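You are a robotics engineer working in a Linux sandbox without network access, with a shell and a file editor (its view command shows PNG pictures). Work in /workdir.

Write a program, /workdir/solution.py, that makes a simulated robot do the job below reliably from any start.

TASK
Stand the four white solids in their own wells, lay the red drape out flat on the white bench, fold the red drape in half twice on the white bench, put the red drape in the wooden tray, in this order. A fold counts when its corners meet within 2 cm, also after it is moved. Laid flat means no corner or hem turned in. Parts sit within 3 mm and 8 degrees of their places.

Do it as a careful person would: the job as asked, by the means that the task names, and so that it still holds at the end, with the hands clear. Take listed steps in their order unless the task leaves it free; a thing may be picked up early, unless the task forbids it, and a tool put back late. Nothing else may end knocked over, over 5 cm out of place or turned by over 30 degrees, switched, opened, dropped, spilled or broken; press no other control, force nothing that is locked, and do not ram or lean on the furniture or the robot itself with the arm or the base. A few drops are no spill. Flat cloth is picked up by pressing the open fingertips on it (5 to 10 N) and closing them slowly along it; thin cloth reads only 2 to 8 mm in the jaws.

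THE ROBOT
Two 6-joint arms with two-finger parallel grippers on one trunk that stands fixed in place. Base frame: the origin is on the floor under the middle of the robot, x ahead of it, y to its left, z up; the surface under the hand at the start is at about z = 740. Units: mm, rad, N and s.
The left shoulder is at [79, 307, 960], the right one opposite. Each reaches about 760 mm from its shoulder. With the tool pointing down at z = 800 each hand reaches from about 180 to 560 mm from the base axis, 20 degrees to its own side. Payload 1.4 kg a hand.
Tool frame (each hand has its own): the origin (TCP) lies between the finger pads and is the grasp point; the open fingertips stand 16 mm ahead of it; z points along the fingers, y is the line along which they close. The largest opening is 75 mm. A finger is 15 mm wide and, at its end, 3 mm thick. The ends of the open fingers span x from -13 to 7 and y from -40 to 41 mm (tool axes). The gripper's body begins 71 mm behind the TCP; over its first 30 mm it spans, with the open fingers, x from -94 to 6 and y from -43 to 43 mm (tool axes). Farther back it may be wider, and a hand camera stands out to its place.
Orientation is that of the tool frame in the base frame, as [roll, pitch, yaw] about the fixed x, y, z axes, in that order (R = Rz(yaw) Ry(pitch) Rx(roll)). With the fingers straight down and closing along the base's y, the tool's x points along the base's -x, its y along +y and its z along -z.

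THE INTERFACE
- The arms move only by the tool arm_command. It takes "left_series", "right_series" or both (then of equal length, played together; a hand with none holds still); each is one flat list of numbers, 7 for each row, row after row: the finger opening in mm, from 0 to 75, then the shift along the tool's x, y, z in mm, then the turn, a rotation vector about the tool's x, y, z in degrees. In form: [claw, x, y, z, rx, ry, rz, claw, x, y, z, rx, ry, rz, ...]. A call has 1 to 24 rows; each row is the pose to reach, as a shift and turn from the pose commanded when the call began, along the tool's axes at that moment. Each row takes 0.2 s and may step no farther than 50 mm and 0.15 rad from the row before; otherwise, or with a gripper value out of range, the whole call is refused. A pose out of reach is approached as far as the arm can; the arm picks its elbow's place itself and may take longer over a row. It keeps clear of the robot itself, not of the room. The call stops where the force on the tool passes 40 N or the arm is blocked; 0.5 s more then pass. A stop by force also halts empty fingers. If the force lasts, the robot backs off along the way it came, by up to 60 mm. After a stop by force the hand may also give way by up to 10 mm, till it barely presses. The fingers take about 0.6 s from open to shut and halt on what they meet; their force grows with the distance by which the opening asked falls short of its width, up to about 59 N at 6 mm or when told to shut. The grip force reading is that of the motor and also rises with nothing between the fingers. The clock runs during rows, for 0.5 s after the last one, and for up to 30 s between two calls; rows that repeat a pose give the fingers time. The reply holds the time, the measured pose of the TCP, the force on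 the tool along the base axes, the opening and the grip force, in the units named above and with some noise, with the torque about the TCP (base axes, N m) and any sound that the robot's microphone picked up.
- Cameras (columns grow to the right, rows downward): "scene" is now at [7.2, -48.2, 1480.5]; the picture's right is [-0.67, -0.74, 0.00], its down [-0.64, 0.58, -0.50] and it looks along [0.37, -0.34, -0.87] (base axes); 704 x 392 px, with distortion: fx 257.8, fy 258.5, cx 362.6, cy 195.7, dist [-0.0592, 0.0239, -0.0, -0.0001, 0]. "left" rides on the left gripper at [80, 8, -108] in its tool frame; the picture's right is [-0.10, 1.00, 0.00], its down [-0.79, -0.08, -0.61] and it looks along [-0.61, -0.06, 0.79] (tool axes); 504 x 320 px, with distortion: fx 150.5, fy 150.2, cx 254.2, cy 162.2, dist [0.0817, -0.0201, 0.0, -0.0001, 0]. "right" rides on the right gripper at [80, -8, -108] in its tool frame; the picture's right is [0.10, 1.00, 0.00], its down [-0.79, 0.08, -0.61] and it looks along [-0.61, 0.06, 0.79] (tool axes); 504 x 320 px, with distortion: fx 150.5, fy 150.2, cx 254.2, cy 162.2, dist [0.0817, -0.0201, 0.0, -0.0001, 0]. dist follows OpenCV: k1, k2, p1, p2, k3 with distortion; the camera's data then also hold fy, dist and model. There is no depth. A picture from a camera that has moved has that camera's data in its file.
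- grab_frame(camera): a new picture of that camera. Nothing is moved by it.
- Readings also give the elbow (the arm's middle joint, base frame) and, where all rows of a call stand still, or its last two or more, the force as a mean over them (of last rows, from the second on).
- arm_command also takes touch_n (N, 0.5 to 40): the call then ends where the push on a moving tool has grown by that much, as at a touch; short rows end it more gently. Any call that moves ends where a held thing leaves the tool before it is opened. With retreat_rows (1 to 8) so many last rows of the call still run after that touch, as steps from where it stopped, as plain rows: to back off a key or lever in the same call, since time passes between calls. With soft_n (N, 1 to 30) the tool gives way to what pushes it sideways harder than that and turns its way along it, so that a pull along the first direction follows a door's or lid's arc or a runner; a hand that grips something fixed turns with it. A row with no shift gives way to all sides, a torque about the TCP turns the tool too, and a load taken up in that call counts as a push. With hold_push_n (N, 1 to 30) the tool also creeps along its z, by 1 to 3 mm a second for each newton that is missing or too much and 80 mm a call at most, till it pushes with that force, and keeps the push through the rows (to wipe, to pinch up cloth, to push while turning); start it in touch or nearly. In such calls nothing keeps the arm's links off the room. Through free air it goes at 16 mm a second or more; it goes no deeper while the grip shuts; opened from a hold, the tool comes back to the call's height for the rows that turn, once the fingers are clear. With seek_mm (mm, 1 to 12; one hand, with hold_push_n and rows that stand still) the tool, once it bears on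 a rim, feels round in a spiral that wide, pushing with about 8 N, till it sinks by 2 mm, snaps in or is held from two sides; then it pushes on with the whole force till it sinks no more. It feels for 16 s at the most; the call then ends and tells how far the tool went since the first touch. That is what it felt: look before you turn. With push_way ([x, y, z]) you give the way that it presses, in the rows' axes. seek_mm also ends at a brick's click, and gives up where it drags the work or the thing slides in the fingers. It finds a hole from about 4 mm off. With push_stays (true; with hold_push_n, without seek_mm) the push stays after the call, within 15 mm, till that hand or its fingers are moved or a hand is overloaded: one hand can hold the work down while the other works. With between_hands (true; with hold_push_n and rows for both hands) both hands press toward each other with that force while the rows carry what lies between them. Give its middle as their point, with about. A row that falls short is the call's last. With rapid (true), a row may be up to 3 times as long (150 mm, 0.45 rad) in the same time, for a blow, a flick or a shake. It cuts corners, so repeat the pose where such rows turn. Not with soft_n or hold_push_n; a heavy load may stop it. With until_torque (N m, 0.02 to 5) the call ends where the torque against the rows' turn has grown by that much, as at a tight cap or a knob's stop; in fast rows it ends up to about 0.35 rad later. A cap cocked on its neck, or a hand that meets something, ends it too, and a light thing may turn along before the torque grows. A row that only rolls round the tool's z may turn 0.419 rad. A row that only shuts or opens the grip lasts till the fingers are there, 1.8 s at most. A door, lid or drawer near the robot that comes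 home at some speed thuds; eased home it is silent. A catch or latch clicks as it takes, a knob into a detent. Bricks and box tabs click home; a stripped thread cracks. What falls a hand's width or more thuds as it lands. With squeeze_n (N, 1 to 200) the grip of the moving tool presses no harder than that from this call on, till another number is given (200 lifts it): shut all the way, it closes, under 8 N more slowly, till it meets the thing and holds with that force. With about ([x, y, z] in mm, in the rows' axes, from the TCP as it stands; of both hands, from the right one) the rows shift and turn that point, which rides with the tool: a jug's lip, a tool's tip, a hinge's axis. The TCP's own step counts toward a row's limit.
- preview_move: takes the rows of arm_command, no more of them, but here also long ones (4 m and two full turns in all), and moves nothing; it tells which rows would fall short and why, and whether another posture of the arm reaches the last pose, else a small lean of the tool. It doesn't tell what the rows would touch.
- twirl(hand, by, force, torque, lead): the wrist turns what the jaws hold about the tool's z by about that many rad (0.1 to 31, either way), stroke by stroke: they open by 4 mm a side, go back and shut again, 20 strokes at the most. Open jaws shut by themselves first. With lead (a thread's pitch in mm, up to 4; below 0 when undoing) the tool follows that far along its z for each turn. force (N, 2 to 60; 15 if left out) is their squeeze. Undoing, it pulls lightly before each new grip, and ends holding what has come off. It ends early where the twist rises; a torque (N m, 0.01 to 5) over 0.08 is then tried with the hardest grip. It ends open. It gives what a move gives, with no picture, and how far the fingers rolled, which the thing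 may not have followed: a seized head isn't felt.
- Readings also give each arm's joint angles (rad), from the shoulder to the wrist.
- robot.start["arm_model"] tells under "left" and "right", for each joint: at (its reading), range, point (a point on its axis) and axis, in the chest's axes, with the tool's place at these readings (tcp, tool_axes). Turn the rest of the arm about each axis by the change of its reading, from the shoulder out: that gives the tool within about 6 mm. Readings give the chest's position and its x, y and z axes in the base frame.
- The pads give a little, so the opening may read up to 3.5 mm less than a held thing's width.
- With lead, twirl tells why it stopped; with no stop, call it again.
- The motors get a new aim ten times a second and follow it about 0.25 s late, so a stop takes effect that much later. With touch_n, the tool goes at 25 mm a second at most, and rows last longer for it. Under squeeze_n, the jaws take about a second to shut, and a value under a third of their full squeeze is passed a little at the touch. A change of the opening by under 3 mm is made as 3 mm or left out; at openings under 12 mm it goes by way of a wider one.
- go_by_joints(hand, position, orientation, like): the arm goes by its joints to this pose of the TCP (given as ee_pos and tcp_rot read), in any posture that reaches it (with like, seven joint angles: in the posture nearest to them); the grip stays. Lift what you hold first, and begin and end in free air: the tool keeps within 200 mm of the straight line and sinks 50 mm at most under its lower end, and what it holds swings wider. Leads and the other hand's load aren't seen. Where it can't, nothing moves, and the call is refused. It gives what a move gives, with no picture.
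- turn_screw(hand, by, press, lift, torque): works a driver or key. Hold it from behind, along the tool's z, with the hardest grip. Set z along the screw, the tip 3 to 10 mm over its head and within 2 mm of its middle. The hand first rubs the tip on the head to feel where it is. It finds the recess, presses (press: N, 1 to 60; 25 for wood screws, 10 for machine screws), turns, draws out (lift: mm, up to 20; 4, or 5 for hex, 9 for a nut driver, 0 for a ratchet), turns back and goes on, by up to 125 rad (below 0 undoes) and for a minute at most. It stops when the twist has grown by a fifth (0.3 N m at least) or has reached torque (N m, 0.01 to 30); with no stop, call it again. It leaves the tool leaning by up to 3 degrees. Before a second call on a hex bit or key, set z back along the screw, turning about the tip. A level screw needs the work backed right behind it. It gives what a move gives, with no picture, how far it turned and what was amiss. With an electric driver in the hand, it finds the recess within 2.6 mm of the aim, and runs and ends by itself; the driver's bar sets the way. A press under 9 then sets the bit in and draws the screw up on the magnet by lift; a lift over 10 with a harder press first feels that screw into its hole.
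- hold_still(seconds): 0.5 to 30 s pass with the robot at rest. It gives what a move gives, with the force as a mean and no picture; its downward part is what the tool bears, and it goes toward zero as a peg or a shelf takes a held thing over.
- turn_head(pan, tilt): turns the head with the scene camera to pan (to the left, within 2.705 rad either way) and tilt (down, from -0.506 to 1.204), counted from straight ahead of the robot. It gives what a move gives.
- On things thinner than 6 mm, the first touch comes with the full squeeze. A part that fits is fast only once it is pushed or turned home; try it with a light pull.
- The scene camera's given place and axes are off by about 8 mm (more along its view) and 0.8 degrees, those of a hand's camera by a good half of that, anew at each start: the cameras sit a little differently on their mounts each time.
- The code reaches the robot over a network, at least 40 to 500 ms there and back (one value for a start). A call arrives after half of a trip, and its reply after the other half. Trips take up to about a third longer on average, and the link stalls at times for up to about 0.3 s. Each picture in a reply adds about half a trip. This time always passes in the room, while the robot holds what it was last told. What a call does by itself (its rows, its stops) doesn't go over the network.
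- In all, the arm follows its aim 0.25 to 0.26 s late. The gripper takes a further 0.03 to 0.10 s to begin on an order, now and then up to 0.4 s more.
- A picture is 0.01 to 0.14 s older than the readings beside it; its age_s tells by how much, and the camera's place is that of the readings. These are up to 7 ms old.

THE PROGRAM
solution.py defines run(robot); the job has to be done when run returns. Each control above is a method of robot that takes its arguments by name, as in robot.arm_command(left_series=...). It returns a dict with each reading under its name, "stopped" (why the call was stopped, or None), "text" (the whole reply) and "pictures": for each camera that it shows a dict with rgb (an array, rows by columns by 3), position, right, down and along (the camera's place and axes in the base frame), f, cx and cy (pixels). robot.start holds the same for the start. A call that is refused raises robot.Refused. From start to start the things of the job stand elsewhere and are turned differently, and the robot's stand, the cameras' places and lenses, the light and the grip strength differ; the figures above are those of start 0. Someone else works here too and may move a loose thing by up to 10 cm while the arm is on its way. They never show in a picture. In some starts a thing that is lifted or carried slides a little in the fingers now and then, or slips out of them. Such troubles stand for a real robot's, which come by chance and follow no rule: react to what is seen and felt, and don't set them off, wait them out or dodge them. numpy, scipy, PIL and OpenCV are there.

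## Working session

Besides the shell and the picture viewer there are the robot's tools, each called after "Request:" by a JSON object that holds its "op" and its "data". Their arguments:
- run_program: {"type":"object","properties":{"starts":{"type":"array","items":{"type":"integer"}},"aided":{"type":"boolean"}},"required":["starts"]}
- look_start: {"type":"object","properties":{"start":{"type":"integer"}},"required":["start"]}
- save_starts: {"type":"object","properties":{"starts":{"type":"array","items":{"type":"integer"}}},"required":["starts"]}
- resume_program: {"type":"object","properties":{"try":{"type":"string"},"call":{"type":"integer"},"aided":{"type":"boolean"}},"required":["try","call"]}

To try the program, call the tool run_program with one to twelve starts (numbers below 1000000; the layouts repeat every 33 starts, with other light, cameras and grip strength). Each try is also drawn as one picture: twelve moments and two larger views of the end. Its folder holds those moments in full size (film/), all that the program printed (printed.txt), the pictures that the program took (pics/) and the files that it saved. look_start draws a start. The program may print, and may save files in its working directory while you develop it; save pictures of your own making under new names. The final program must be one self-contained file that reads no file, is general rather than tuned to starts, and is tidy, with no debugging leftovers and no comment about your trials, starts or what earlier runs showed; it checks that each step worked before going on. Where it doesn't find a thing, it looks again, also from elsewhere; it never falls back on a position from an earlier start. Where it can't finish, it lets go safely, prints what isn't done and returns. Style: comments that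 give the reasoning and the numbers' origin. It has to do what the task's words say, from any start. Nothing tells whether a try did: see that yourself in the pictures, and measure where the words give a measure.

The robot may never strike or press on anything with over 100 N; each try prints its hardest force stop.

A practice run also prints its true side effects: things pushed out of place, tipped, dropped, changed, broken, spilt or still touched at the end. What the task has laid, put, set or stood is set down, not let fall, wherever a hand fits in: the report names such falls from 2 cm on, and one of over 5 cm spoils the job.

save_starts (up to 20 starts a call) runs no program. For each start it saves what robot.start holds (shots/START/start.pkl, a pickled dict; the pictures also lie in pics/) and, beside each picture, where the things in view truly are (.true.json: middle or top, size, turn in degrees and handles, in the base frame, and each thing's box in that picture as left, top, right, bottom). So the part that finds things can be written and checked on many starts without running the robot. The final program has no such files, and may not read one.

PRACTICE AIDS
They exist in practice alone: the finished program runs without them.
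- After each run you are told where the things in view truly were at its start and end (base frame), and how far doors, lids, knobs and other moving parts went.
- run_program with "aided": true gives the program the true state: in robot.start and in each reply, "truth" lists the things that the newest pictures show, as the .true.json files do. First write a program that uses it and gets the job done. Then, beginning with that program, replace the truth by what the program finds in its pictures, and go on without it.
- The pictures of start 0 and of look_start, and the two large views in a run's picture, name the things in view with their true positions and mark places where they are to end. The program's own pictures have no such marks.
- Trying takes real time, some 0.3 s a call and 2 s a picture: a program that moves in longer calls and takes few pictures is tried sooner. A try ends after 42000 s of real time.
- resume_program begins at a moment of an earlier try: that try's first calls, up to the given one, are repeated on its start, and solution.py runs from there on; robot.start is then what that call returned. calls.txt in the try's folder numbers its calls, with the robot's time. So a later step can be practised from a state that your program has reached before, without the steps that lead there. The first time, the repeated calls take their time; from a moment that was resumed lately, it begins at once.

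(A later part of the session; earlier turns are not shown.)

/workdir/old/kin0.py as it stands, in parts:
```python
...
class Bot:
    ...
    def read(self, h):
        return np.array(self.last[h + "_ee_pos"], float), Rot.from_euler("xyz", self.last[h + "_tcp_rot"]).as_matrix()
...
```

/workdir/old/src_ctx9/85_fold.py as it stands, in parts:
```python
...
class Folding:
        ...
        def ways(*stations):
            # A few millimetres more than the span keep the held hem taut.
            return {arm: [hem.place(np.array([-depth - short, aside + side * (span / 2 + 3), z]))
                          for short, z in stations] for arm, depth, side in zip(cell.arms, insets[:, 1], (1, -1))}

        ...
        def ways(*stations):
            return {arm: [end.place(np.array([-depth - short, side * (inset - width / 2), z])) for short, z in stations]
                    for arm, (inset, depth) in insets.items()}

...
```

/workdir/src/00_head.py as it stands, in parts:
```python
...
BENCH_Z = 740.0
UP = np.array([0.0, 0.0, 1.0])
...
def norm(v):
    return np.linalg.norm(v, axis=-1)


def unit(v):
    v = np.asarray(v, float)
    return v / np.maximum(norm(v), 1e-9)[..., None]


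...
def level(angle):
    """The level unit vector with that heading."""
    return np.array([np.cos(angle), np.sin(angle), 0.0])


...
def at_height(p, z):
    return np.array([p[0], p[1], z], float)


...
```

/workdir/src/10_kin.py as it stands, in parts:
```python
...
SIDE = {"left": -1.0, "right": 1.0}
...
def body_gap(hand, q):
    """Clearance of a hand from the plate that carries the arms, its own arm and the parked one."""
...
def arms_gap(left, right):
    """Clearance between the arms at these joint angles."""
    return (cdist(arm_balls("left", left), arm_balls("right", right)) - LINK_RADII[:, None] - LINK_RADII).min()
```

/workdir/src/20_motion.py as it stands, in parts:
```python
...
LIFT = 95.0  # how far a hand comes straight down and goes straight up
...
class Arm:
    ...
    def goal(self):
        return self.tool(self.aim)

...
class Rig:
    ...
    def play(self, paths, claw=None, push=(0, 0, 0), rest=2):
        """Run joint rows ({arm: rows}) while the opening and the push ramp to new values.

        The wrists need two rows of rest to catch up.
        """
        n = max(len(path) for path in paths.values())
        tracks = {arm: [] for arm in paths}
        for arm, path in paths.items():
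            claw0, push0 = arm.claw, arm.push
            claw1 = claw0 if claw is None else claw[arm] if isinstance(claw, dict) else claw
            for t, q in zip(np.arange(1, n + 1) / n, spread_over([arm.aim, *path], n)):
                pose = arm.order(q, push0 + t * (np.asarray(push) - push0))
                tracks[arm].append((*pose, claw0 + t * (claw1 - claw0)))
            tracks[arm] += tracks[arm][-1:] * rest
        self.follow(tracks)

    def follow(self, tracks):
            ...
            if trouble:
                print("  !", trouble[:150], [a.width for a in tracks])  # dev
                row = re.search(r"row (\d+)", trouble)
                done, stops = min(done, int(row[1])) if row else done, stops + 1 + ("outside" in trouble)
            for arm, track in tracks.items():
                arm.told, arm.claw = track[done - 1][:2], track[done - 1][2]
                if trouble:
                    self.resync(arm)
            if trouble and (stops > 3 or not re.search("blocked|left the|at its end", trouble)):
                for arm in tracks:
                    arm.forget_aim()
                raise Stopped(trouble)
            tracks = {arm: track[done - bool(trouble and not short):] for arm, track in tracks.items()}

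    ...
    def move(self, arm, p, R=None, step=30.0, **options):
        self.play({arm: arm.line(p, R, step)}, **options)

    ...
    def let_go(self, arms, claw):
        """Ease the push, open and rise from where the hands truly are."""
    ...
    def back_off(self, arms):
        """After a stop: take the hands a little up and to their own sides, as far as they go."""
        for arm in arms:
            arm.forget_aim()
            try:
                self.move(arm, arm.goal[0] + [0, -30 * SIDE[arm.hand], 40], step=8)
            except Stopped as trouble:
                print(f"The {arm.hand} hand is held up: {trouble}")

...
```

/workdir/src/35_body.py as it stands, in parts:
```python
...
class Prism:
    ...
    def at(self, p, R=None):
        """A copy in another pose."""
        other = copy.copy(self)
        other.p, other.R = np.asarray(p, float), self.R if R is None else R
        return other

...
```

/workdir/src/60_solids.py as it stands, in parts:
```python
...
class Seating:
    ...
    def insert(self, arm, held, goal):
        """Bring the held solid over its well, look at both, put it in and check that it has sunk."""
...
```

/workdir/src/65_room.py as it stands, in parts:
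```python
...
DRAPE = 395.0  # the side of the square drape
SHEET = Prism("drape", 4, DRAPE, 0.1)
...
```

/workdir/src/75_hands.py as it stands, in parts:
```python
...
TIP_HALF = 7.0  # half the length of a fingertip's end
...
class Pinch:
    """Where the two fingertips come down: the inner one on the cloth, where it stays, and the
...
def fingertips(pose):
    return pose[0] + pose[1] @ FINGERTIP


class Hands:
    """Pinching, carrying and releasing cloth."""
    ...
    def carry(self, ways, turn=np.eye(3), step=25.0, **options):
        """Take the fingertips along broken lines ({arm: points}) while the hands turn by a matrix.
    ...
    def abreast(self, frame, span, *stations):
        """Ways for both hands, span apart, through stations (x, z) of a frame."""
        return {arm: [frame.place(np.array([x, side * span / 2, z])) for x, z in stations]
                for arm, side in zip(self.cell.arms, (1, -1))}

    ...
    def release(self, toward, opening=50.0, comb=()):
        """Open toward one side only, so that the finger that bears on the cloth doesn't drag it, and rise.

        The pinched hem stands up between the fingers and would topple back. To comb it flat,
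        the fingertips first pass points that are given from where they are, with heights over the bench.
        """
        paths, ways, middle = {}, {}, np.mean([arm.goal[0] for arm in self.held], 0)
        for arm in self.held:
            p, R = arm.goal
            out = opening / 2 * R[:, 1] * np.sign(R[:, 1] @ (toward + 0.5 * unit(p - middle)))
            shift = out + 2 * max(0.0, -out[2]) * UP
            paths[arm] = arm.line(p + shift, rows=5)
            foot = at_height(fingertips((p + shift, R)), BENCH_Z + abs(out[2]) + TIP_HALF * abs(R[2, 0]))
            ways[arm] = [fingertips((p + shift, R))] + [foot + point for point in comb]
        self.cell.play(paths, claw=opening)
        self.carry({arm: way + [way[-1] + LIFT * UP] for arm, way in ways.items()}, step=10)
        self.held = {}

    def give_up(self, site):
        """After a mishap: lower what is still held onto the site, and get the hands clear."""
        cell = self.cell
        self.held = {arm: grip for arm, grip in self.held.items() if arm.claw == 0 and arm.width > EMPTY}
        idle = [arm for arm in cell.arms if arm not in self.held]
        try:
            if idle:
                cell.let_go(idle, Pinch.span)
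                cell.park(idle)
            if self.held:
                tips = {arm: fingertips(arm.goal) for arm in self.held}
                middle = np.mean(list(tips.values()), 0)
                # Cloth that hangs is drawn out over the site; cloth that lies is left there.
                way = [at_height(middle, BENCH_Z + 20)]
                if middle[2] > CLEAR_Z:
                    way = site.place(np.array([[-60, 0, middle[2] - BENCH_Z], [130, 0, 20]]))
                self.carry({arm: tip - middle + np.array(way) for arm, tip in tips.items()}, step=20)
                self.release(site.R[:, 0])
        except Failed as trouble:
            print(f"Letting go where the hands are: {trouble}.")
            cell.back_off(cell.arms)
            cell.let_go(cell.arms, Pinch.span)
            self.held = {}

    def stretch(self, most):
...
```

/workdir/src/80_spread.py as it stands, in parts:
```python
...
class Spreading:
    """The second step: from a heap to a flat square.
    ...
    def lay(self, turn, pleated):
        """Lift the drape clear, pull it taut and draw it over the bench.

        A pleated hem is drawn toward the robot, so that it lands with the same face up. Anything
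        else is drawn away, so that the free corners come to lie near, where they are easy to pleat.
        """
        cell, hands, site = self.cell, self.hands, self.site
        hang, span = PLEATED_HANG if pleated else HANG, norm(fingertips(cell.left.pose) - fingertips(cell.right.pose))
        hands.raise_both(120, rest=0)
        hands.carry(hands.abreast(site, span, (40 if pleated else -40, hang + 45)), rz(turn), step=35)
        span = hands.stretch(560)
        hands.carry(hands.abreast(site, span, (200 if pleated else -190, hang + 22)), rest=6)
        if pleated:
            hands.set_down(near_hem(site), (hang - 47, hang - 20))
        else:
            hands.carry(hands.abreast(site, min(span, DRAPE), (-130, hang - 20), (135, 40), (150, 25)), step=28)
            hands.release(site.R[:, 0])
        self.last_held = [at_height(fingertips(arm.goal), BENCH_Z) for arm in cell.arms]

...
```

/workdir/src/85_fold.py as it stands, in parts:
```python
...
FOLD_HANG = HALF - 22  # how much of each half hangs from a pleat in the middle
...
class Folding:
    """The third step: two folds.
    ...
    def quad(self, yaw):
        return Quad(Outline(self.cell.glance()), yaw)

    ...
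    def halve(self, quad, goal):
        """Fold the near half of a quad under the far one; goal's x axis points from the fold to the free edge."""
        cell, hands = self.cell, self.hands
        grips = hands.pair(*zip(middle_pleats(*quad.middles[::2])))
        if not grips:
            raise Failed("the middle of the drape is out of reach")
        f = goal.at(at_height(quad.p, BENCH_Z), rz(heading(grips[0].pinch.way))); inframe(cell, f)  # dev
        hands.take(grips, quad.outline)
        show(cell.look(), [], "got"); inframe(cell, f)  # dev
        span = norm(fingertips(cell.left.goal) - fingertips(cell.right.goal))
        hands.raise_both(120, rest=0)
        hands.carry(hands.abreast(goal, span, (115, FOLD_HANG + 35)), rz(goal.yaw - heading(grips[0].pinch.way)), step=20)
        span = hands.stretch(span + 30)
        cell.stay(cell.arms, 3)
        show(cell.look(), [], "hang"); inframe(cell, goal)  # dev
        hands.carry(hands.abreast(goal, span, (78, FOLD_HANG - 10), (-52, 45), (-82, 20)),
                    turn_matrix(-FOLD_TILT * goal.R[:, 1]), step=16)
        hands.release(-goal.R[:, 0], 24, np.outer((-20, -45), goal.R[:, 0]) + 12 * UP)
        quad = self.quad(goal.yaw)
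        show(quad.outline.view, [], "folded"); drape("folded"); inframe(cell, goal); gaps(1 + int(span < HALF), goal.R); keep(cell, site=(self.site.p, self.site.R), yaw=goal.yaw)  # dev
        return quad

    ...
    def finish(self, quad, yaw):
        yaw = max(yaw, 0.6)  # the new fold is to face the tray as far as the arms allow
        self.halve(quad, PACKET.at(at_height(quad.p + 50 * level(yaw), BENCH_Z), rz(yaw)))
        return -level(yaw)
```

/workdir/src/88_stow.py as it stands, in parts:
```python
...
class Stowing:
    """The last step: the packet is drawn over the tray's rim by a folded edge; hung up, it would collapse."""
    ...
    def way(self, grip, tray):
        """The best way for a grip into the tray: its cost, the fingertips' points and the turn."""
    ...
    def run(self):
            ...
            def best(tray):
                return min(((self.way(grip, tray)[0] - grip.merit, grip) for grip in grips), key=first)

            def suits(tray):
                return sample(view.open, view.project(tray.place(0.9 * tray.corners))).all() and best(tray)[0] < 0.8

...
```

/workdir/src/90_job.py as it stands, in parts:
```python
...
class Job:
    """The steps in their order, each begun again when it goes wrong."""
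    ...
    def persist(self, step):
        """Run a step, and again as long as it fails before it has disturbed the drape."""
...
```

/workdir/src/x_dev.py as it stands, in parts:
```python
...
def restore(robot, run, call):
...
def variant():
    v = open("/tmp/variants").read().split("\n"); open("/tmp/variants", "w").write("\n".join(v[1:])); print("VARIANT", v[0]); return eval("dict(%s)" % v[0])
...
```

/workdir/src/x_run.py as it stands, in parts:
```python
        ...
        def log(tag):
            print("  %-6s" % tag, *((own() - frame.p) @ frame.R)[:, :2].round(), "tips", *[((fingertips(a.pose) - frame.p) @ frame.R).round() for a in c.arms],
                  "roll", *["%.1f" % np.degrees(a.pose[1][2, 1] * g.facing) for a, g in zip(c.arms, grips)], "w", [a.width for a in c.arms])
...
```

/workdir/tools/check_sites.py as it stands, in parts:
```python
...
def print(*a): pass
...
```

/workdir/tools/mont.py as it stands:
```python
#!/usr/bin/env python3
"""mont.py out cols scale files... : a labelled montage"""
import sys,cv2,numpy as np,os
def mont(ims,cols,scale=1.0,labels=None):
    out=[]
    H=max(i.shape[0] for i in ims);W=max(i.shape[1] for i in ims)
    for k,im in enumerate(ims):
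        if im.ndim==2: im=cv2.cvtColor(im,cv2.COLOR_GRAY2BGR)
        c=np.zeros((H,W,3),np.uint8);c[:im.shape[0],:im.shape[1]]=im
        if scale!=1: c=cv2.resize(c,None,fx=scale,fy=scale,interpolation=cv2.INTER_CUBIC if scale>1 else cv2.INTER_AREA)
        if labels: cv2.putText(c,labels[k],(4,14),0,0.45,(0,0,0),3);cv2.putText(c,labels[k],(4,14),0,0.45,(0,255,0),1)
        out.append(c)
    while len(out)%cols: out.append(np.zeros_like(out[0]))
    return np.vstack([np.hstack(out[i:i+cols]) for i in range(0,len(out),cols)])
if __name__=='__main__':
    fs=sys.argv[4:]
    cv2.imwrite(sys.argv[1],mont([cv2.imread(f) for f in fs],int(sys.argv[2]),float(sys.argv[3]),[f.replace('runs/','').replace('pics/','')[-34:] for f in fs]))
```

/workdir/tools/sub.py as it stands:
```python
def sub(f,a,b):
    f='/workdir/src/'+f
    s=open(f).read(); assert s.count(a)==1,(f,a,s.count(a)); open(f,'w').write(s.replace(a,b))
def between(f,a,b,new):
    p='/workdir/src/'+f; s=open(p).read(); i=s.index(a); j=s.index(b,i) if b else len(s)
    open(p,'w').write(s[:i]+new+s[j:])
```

```bash
cd /workdir && cat > tools/txt.py <<'EOF'
"""txt.py RUN hand from to"""
import sys,re
run,h,a,b=sys.argv[1:5]
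for l in open('/workdir/runs/%s/texts.txt'%run):
    if int(a)<=int(l.split()[0])<=int(b):
        print(*l.split()[:2],*[x.split(': ')[1] for x in re.findall(h+r'_(?:ee_pos|tcp_rot|contact_force|joint angles): \[[^\]]*\]',l)],*re.findall(h+r'_width: ([\d.]*)',l), *re.findall(r"stopped': '(.{0,70})",l),*re.findall(r"out of reach.{0,140}",l))
EOF
python3 tools/txt.py 083_start5 left 226 240; tail -4 runs/083_start5/calls.txt | cut -c1-400; sed -n 1,30p src/10_kin.py; grep -n "  !" runs/082_start5/log.txt | cut -c1-200
```

```text
226 grab_frame
227 arm_command [366.0, 154.8, 759.5] [3.117, 0.37, 2.058] [-0.2, 0.7, 12.0] [0.417, 0.464, 0.0, 2.231, 0.134, 1.365, -0.628] 10.8
228 arm_command [367.2, 155.0, 761.3] [3.112, 0.373, 2.058] [-0.7, 0.6, 3.6] [0.415, 0.461, 0.0, 2.229, 0.136, 1.367, -0.63] 8.4 stopped in row 1 (right hand): the held thing left the tool; the comma
229 go_by_joints [367.8, 154.9, 761.5] [3.11, 0.376, 2.056] [0.6, -0.6, 0.6] [0.415, 0.459, 0.0, 2.229, 0.134, 1.367, -0.63] 8.1
230 go_by_joints [367.8, 154.9, 761.5] [3.11, 0.376, 2.056] [0.5, 1.1, 0.8] [0.415, 0.459, 0.0, 2.229, 0.134, 1.367, -0.63] 8.1
231 arm_command [366.8, 154.2, 759.6] [3.114, 0.375, 2.056] [0.2, 0.3, 12.6] [0.419, 0.464, 0.0, 2.231, 0.129, 1.365, -0.628] 1.9
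232 grab_frame
233 grab_frame
234 arm_command [371.3, 151.4, 778.3] [3.114, 0.386, 2.054] [-0.4, 1.3, -4.1] [0.417, 0.417, 0.0, 2.203, 0.197, 1.358, -0.63] 1.9
235 arm_command [362.6, 153.7, 759.5] [3.138, 0.368, 2.061] [-0.2, 0.8, 14.0] [0.417, 0.466, 0.0, 2.227, 0.152, 1.349, -0.628] 1.9
236 arm_command [364.3, 153.8, 761.5] [3.136, 0.374, 2.061] [0.5, -0.3, 0.0] [0.415, 0.461, 0.0, 2.225, 0.154, 1.349, -0.63] 7.8 out of reach, approached as far as the arm can: row 1 (row 1: the arm can't take that pose from this posture; short by 0.0 mm and 0.07 rad)\nright_ee_po
237 go_by_joints [364.3, 153.8, 761.5] [3.136, 0.374, 2.061] [1.1, 0.4, 0.5] [0.415, 0.461, 0.0, 2.225, 0.154, 1.349, -0.63] 7.8
238 go_by_joints [364.4, 153.8, 761.6] [3.136, 0.374, 2.061] [-0.1, -0.1, 1.0] [0.415, 0.461, 0.0, 2.225, 0.154, 1.349, -0.63] 7.8
235 443.6 s arm_command
236 446.1 s arm_command
237 446.8 s go_by_joints
238 447.6 s go_by_joints
# ---------------------------------------------------------------- kinematics
# Link lengths and ranges are those of robot.start["arm_model"] with every
# joint turned back to zero; its fixed third joint is left out.

SIDE = {"left": -1.0, "right": 1.0}
SHOULDER = {hand: np.array([60.0, -300.0 * s, 960.0]) for hand, s in SIDE.items()}
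Q_LOW = np.array([-2.583, -1.536, 0.035, -1.536, 0.035, -2.059])
Q_HIGH = np.array([3.019, 2.059, 3.054, 1.536, 3.107, 2.059])
SHOULDER_OUT, UPPER_ARM, WRIST = 20.0, 264.0, 74.0
FOREARM = np.array([-60.0, 0.0, 245.0])
HAND = np.array([44.0, 0.0, 166.3])
ELBOW_STRAIGHT = np.arctan2(-FOREARM[0], FOREARM[2])
TIP = 16.0  # the fingertips stand this far ahead of the TCP
PLATE_CENTRE, PLATE_HALF = np.array([35.0, 0.0, 883.0]), np.array([115.0, 410.0, 12.0])
# The room that the robot keeps free round its beam, as preview_move tells it.
BEAM_CENTRE, BEAM_HALF = np.array([30.0, 0.0, 825.0]), np.array([136.0, 437.0, 40.0])


def chain(hand, q):
    """A point on each joint's axis, the axes, and the tool's place and turn."""
    s = SIDE[hand]
    R = rz(s * q[0])
    across = R[:, 1]
    shoulder = SHOULDER[hand] + SHOULDER_OUT * R[:, 0]
    R = R @ ry(q[1])
    elbow = shoulder + UPPER_ARM * R[:, 2]
    R = R @ ry(q[2])
    wrist = elbow + R @ FOREARM
    R = R @ ry(q[3])
    knuckle, swing = wrist + WRIST * R[:, 2], s * R[:, 0]
33:  ! stopped in row 7 (left hand): the arm was blocked; the commanded pose is now the measured one [50.2, 49.6]
86:  ! stopped in row 9 (right hand): the held thing left the tool; the commanded pose is now the measured one [3.7, 3.1]
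117:  ! stopped in row 9 (left hand): the held thing left the tool; the commanded pose is now the measured one [4.7, 5]
```

```bash
cd /workdir && python3 tools/txt.py 083_start5 right 233 237 | cut -c1-170; sed -n 62,124p src/10_kin.py; cat > /tmp/t.py <<'EOF'
exec(open('/workdir/tools/lib.py').read())
import re
for l in open('/workdir/runs/083_start5/texts.txt'):
    q=[np.delete(eval(x),2) for x in re.findall(r'_joint angles: (\[[^\]]*\])',l)]
    if len(q)==2: print(l.split()[0], '%.0f'%arms_gap(*q), '%.0f'%body_gap('left',q[0]),end=' | ')
EOF
python3 /tmp/t.py; grep -h "out of reach" runs/*/log.txt | sed 's/.*(row [0-9]*: //; s/by [0-9.]* mm and/by/; s/0\.[0-9]* rad.*//' | sort | uniq -c | sort -rn | head
```

```text
233 grab_frame
234 arm_command [449.8, 14.5, 779.4] [3.095, -0.293, 2.098] [1.6, 0.6, -2.5] [0.497, 1.051, 0.0, 1.131, 0.918, 1.278, 1.555] 2.2
235 arm_command [443.3, 10.9, 758.6] [3.121, -0.29, 2.091] [0.0, 1.1, 12.7] [0.499, 1.08, 0.0, 1.159, 0.887, 1.281, 1.555] 2.2
236 arm_command [443.5, 11.4, 758.5] [3.117, -0.291, 2.091] [-3.8, -2.3, 11.7] [0.499, 1.08, 0.0, 1.161, 0.883, 1.279, 1.555] 8.7 out of reach, approached as far as the a
237 go_by_joints [443.5, 11.4, 758.5] [3.117, -0.291, 2.091] [-4.0, -2.1, 10.5] [0.499, 1.08, 0.0, 1.161, 0.883, 1.278, 1.555] 8.7
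    elbow = bend + ELBOW_STRAIGHT
    return np.array([s * azimuth, lift, elbow, pitch - lift - elbow, swing, roll])


def tool_turn(yaw, lean=0.0):
    """Fingers down and closing across the heading yaw, their tips leaning toward it."""
    return rz(yaw) @ ry(np.pi - lean)


def hand_balls(claw):
    """Balls (x, y, z, radius in the tool frame) that cover the fingers, their roots, body and camera."""
    # Cuts through a finger: z, the x of its sloping edge, half its thickness.
    cuts = [(15, -8, 1), (2, -17, 2), (-12, -26, 3), (-26, -36, 5), (-40, -45, 8), (-58, -58, 11)]
    balls = [(x, s * (claw / 2 + r), z, r) for z, edge, r in cuts
             for x in np.linspace(edge + r, 6 - r / 2, 3) for s in (-1, 1)]
    balls += [(-79, s * (claw / 2 + 4.5), -64, 22) for s in (-1, 1)]
    balls += [(x, y, -94, 26) for x in (-74, -20) for y in (-22, 22)]
    return np.array(balls + [(42, 0, -130, 22), (88, 0, -118, 26), (-44, 0, -150, 38)], float)


OPEN = 75.0
OPEN_HAND = hand_balls(OPEN)
BEHIND_FINGERS = OPEN_HAND[:, 2] < -60
# The same for upper arm, forearm, wrist and hand, sized by where preview_move lets the arms meet.
LINK_BALLS = [np.array([(0, 0, 60, 50), (0, 0, 130, 45), (0, 0, 200, 55), (0, 0, 264, 65)]),
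              np.array([(-55, 0, 60, 50), (-60, 0, 120, 40), (-60, 0, 180, 42), (-60, 0, 245, 50)]),
              np.array([(-60, 0, 30, 40), (-70, 0, 80, 40), (0, 0, 75, 42)]), OPEN_HAND]
LINK_RADII = np.vstack(LINK_BALLS)[:, 3]


def segment_distance(points, a, b):
    parts = np.clip((points - a) @ (b - a) / ((b - a) @ (b - a)), 0, 1)
    return norm(points - a - parts[..., None] * (b - a))


def box_distance(points, half):
    beyond = abs(points) - half
    return norm(np.maximum(beyond, 0)) + np.minimum(beyond.max(-1), 0)


def body_gap(hand, q):
    """Clearance of a hand from the plate that carries the arms, its own arm and the parked one."""
    points, _, p, R = chain(hand, q)
    centres = np.vstack([p + OPEN_HAND[:, :3] @ R.T, points[3:5]])
    radii = np.append(OPEN_HAND[:, 3], [40, 40])
    gaps = [box_distance(centres - PLATE_CENTRE, PLATE_HALF), box_distance(centres - BEAM_CENTRE, BEAM_HALF),
            segment_distance(centres, points[1], points[2]) - 45]
    own, other = SHOULDER[hand], SHOULDER[hand] * [1, -1, 1]
    gaps += [segment_distance(centres, own - 70 * UP, own) - 50,
             segment_distance(centres, other - 70 * UP, other + UPPER_ARM * UP) - 115]
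    return (np.min(gaps, 0) - radii).min()


def arm_balls(hand, q):
    """The centres of the balls that cover an arm from its shoulder to its fingers."""
    points, _, p, R = chain(hand, q)
    frames = [(point, rz(SIDE[hand] * q[0]) @ ry(pitch)) for point, pitch in zip(points[1:4], np.cumsum(q[1:4]))]
    return np.vstack([p + balls[:, :3] @ R.T for (p, R), balls in zip(frames + [(p, R)], LINK_BALLS)])


def arms_gap(left, right):
    """Clearance between the arms at these joint angles."""
    return (cdist(arm_balls("left", left), arm_balls("right", right)) - LINK_RADII[:, None] - LINK_RADII).min()
214 222 127 | 215 27 129 | 216 23 116 | 219 24 115 | 220 26 117 | 221 29 116 | 222 31 112 | 223 34 110 | 224 33 112 | 225 32 112 | 227 31 113 | 228 32 114 | 229 32 114 | 230 32 114 | 231 32 114 | 234 30 118 | 235 33 111 | 236 32 112 | 237 32 112 | 238 33 112 |     117 the arm would meet the robot's body; short by 
     24 the arm would meet the other arm; short by 
     13 joint 4 at its end (1 is at the shoulder); short by 
      2 the arm can't take that pose from this posture; short by 
      2 joint 6 at its end (1 is at the shoulder); short by 
      2 Putting the six-sided prism back: its well is out of reach now.
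      1 Putting the cube back: its well is out of reach now.
      1 Putting the ball back: its well is out of reach now.
```

```bash
cd /workdir
cat > /tmp/e.py <<'EOF'
import sys; sys.path.insert(0,'/workdir/tools')
from sub import *
M='20_motion.py'; H='75_hands.py'; F='85_fold.py'; P='80_spread.py'
sub(M,'''                tracks[arm].append((*pose, claw0 + t * (claw1 - claw0)))
''','''                opening = claw0 + t * (claw1 - claw0)
                # To narrow openings the fingers go by way of a wider one, which would ruck the cloth up.
                tracks[arm].append((*pose, opening * (opening > 13)))
''')
sub(M,'"blocked|left the|at its end"','"blocked|left the|at its end|this posture"')
sub(M,'''        """After a stop: take the hands a little up and to their own sides, as far as they go."""''','''        """After a stop: take the hands a little up and toward their shoulders, as far as they go."""''')
sub(M,'''                self.move(arm, arm.goal[0] + [0, -30 * SIDE[arm.hand], 40], step=8)''','''                back = at_height(arm.shoulder - arm.goal[0], 0)
                self.move(arm, arm.goal[0] + (norm(back) - 300) / 5 * unit(back) + 40 * UP, step=20)''')
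between(H,"        paths, ways, middle = {}, {}","    def give_up",'''        opened, ways, middle = {}, {}, np.mean([arm.goal[0] for arm in self.held], 0)
        for arm in self.held:
            p, R = arm.goal
            out = opening / 2 * R[:, 1] * np.sign(R[:, 1] @ (toward + 0.5 * unit(p - middle)))
            opened[arm] = [fingertips(arm.goal) + out + 2 * max(0.0, -out[2]) * UP]
            foot = at_height(opened[arm][0], BENCH_Z + abs(out[2]) + TIP_HALF * abs(R[2, 0]))
            ways[arm] = opened[arm] + [foot + point for point in comb]
        self.carry(opened, step=6, claw=opening)
        self.carry({arm: way + [way[-1] + LIFT * UP] for arm, way in ways.items()}, step=10 if len(comb) else 20)
        self.held = {}

''')
sub(H,'''            cell.back_off(cell.arms)
            cell.let_go(cell.arms, Pinch.span)
            self.held = {}
''','''            for arm in cell.arms:
                arm.claw = Pinch.span
            cell.back_off(cell.arms)
            self.held = {}
''')
sub(P,"(-130, hang - 20), (135, 40), (150, 25)), step=28)","(-130, hang - 20), (115, 45), (130, 25)), step=28)")
sub(F,"(115, FOLD_HANG + 35))","(150, FOLD_HANG + 28))")
sub(F,'''        hands.carry(hands.abreast(goal, span, (78, FOLD_HANG - 10), (-52, 45), (-82, 20)),
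''','''        # The descent begins shallow, so that a corner that hangs ahead is brushed back, not run over.
        hands.carry(hands.abreast(goal, span, (138, FOLD_HANG + 8), (55, FOLD_HANG - 22), (-55, 42), (-82, 20)),
''')
sub(F,"quad.p + 50 * level(yaw)","quad.p + 15 * level(yaw)")
sub('88_stow.py',"best(tray)[0] < 0.8","best(tray)[0] < 1.6")
EOF
python3 /tmp/e.py; cat > src/x_job.py <<'EOF'


def main(robot):
    v = variant(); exec(v.get("x", ""), globals())
    c, more = restore(robot, v["run"], v["call"])
    job = Job.__new__(Job); job.cell = c; job.hands = Hands(c); job.spreading = Spreading(job.hands); job.spreading.site = SHEET.at(*more["site"])
    job.spreading.by_hem = more.get("by_hem", 0)
    if "site" in v: job.spreading.site.p[:2] = v["site"]
    f = Folding(job.hands, job.spreading.site); spine = -level(more.get("yaw", 0))
    if "s" in v["do"]: job.spreading.run()
    if "1" in v["do"]: job.persist(f.first)
    if "2" in v["do"]: spine = job.persist(f.second)
    if "f" in v["do"]: spine = f.finish(f.quad(more["yaw"]), more["yaw"])
    if "t" in v["do"]: job.persist(Stowing(job.hands, spine).run)
EOF
cat > tools/log.sh <<'EOF'
#!/bin/bash
# log.sh RUNDIR... : the log without noise
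cd /workdir; for d in "$@"; do echo "== $d"; grep -vE "refind|shut |lack 0.0|pressed|^  File|^    [~^a-z]|^Traceback|^During|^$|SEATED|^   width |hover|   set |opened|^   slid|stroked" runs/$d/log.txt | sed 's/; the commanded.*one//; s/(the readings.*stop)//; s/DRAPE \([a-z]*\) \[\[.*\]\]/DRAPE \1/; s/\([0-9]\)\.[0-9]\b\([] ]\)/\1\2/g; s/\. / /g; s/\.\]/]/g; s/  */ /g; s/\[ /[/g; s/agreement/ag/; s/stopped in row//' | cut -c1-150; done
EOF
chmod +x tools/log.sh; echo 'run="082_start5",call=212,do="ft"' > /tmp/variants; tools/b.sh x_dev.py x_job.py
```

```text
2898 lines
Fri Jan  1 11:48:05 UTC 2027
```

Request:
{"op": "resume_program", "data": {"try": "082_start5", "call": 212, "aided": true}}

```text
start 5: the program ran to its end; ended at 560 s after 78 calls; force stops 0; side effects: drape tray was pushed out of place; picture: runs/084_start5/film.png
truly, at the start (base frame, mm): wooden holder middle [525.0, 409.0, 752.0], turned 157.0 degrees; white cube middle [226.0, 429.0, 770.0], turned -84.0 degrees; white cylinder middle [306.0, 437.0, 783.0], turned -84.0 degrees; white six-sided prism middle [318.0, 531.0, 779.0], turned -72.0 degrees; white ball middle [217.0, 512.0, 774.0], turned -84.0 degrees; red drape middle [380.0, 161.0, 762.0], its own corners [[400.0, 188.0, 740.0], [295.0, 250.0, 741.0], [379.0, 95.0, 741.0], [499.0, 101.0, 743.0]], 23% lying open; white bench top [496.0, 140.0, 740.0], turned 90.0 degrees; drape tray top [319.0, -105.0, 745.0], turned -96.0 degrees; wooden tray middle [319.0, -105.0, 754.0], turned -96.0 degrees; parts board middle [261.0, 475.0, 747.0], turned -84.0 degrees
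truly, at the end (base frame, mm): wooden holder middle [525.0, 409.0, 752.0], turned 157.0 degrees; white cube middle [226.0, 429.0, 770.0], turned -84.0 degrees; white cylinder middle [306.0, 437.0, 783.0], turned -84.0 degrees; white six-sided prism middle [318.0, 531.0, 779.0], turned -72.0 degrees; white ball middle [217.0, 512.0, 774.0], turned -84.0 degrees; red drape middle [322.0, -211.0, 750.0], its own corners [[441.0, -282.0, 748.0], [425.0, -288.0, 746.0], [426.0, -275.0, 746.0], [436.0, -264.0, 746.0]], 25% lying open; white bench top [496.0, 140.0, 740.0], turned 90.0 degrees; drape tray top [344.0, -228.0, 745.0], turned -89.0 degrees; parts board middle [261.0, 475.0, 747.0], turned -84.0 degrees
```

```bash
cd /workdir; tools/log.sh 084_start5
```

```text
== 084_start5
VARIANT run="082_start5",call=212,do="ft"
 quad [410 83] len [391 195 392 195] blunt [1 4 4 5 ] waves [6 1 3 4] area 0.486
 FRAME corners [202 -96 1] [198 -98 1] [-195 -99 2] [-194 -93 1] tips [-208 564 224] [-665 -286 226]
 ag 1.00 left [392 167] [-62 20] 0.39 MiddlePleat
 ag 0.99 right [469 23] [-62 -15] 0.38 MiddlePleat
 widths [2.2, 2] call 225
 FRAME corners [172 -113 1] [168 -112 2] [-160 -109 2] [-170 -98 1] tips [3 81 19] [0 -82 19]
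 stretch 187 171
 FRAME corners [156 -102 22] [153 -104 36] [137 -104 32] [137 -87 20] tips [151 87 205] [147 -85 201]
 quad [427 76] len [197 200 193 200] blunt [7 6 8 7] waves [1 1 3 2] area 0.247
DRAPE folded open 0.26 top 759 call 237 real 187
 FRAME corners [81 -124 1] [76 -123 2] [60 -120 1] [81 -107 1] tips
GAPS2 [-21 3 0] [0 17 0] [-4 1 1] worst 25 xy 25
 quad [426 76] len [193 201 198 200] blunt [9 7 7 6] waves [3 2 1 1] area 0.247
DRAPE stow open 0.26 top 759 call 238 real 188
GAPS3 [-21 3 0] [0 17 0] [-4 1 1] worst 25 xy 25
 beyond 538
shift tray [22 88] 6 0.96 right [137 -35 -2] 5 0 call 238
 ag 0.96 right [371 45 ] [118 0] 0.41 Pinch
 widths [2] call 261
GAPS3 [-21 3 0] [-1 16 0] [-12 1 1] worst 24 xy 24
 stow 1.53 right turn -27 by spine 1.0
GAPS3 [-2 13 0] [8 24 0] [13 6 1] worst 25 xy 25
 quad [345 -198 ] len [209 188 144 215] blunt [13 6 3 6] waves [5 3 6 6] area 0.229
DRAPE stow open 0.24 top 793 call 271 real 303
GAPS3 [-1 13 0] [9 24 0] [14 6 1] worst 26 xy 26
 beyond 142
 ag 1.00 right [295 -223] [-86 0] 0.39 Pinch
 widths [2] call 281
GAPS3 [-1 12 0] [9 23 0] [14 5 1] worst 25 xy 25
 stow -0.34 right turn -3 by spine 1.0
GAPS3 [2 13 0] [13 23 0] [16 5 2] worst 26 xy 26
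 quad [327 -210] len [206 196 170 203 ] blunt [12 5 6 1 ] waves [4 4 10 4] area 0.241
DRAPE stow open 0.25 top 785 call 290 real 398
GAPS3 [2 13 0] [13 23 0] [16 5 2] worst 26 xy 26
 beyond 132
real 398
```

```bash
cd /workdir && wc -l src/*
```

```text
    78 src/00_head.py
   124 src/10_kin.py
   311 src/20_motion.py
   150 src/30_view.py
   189 src/35_body.py
   117 src/40_calib.py
   164 src/45_find_solids.py
   288 src/50_cell.py
   314 src/60_solids.py
    86 src/65_room.py
   125 src/70_see_drape.py
   413 src/75_hands.py
   184 src/80_spread.py
    93 src/85_fold.py
    63 src/88_stow.py
    79 src/90_job.py
    74 src/x_dev.py
     8 src/x_drape.py
     7 src/x_full.py
    14 src/x_job.py
    25 src/x_run.py
  2906 total
```

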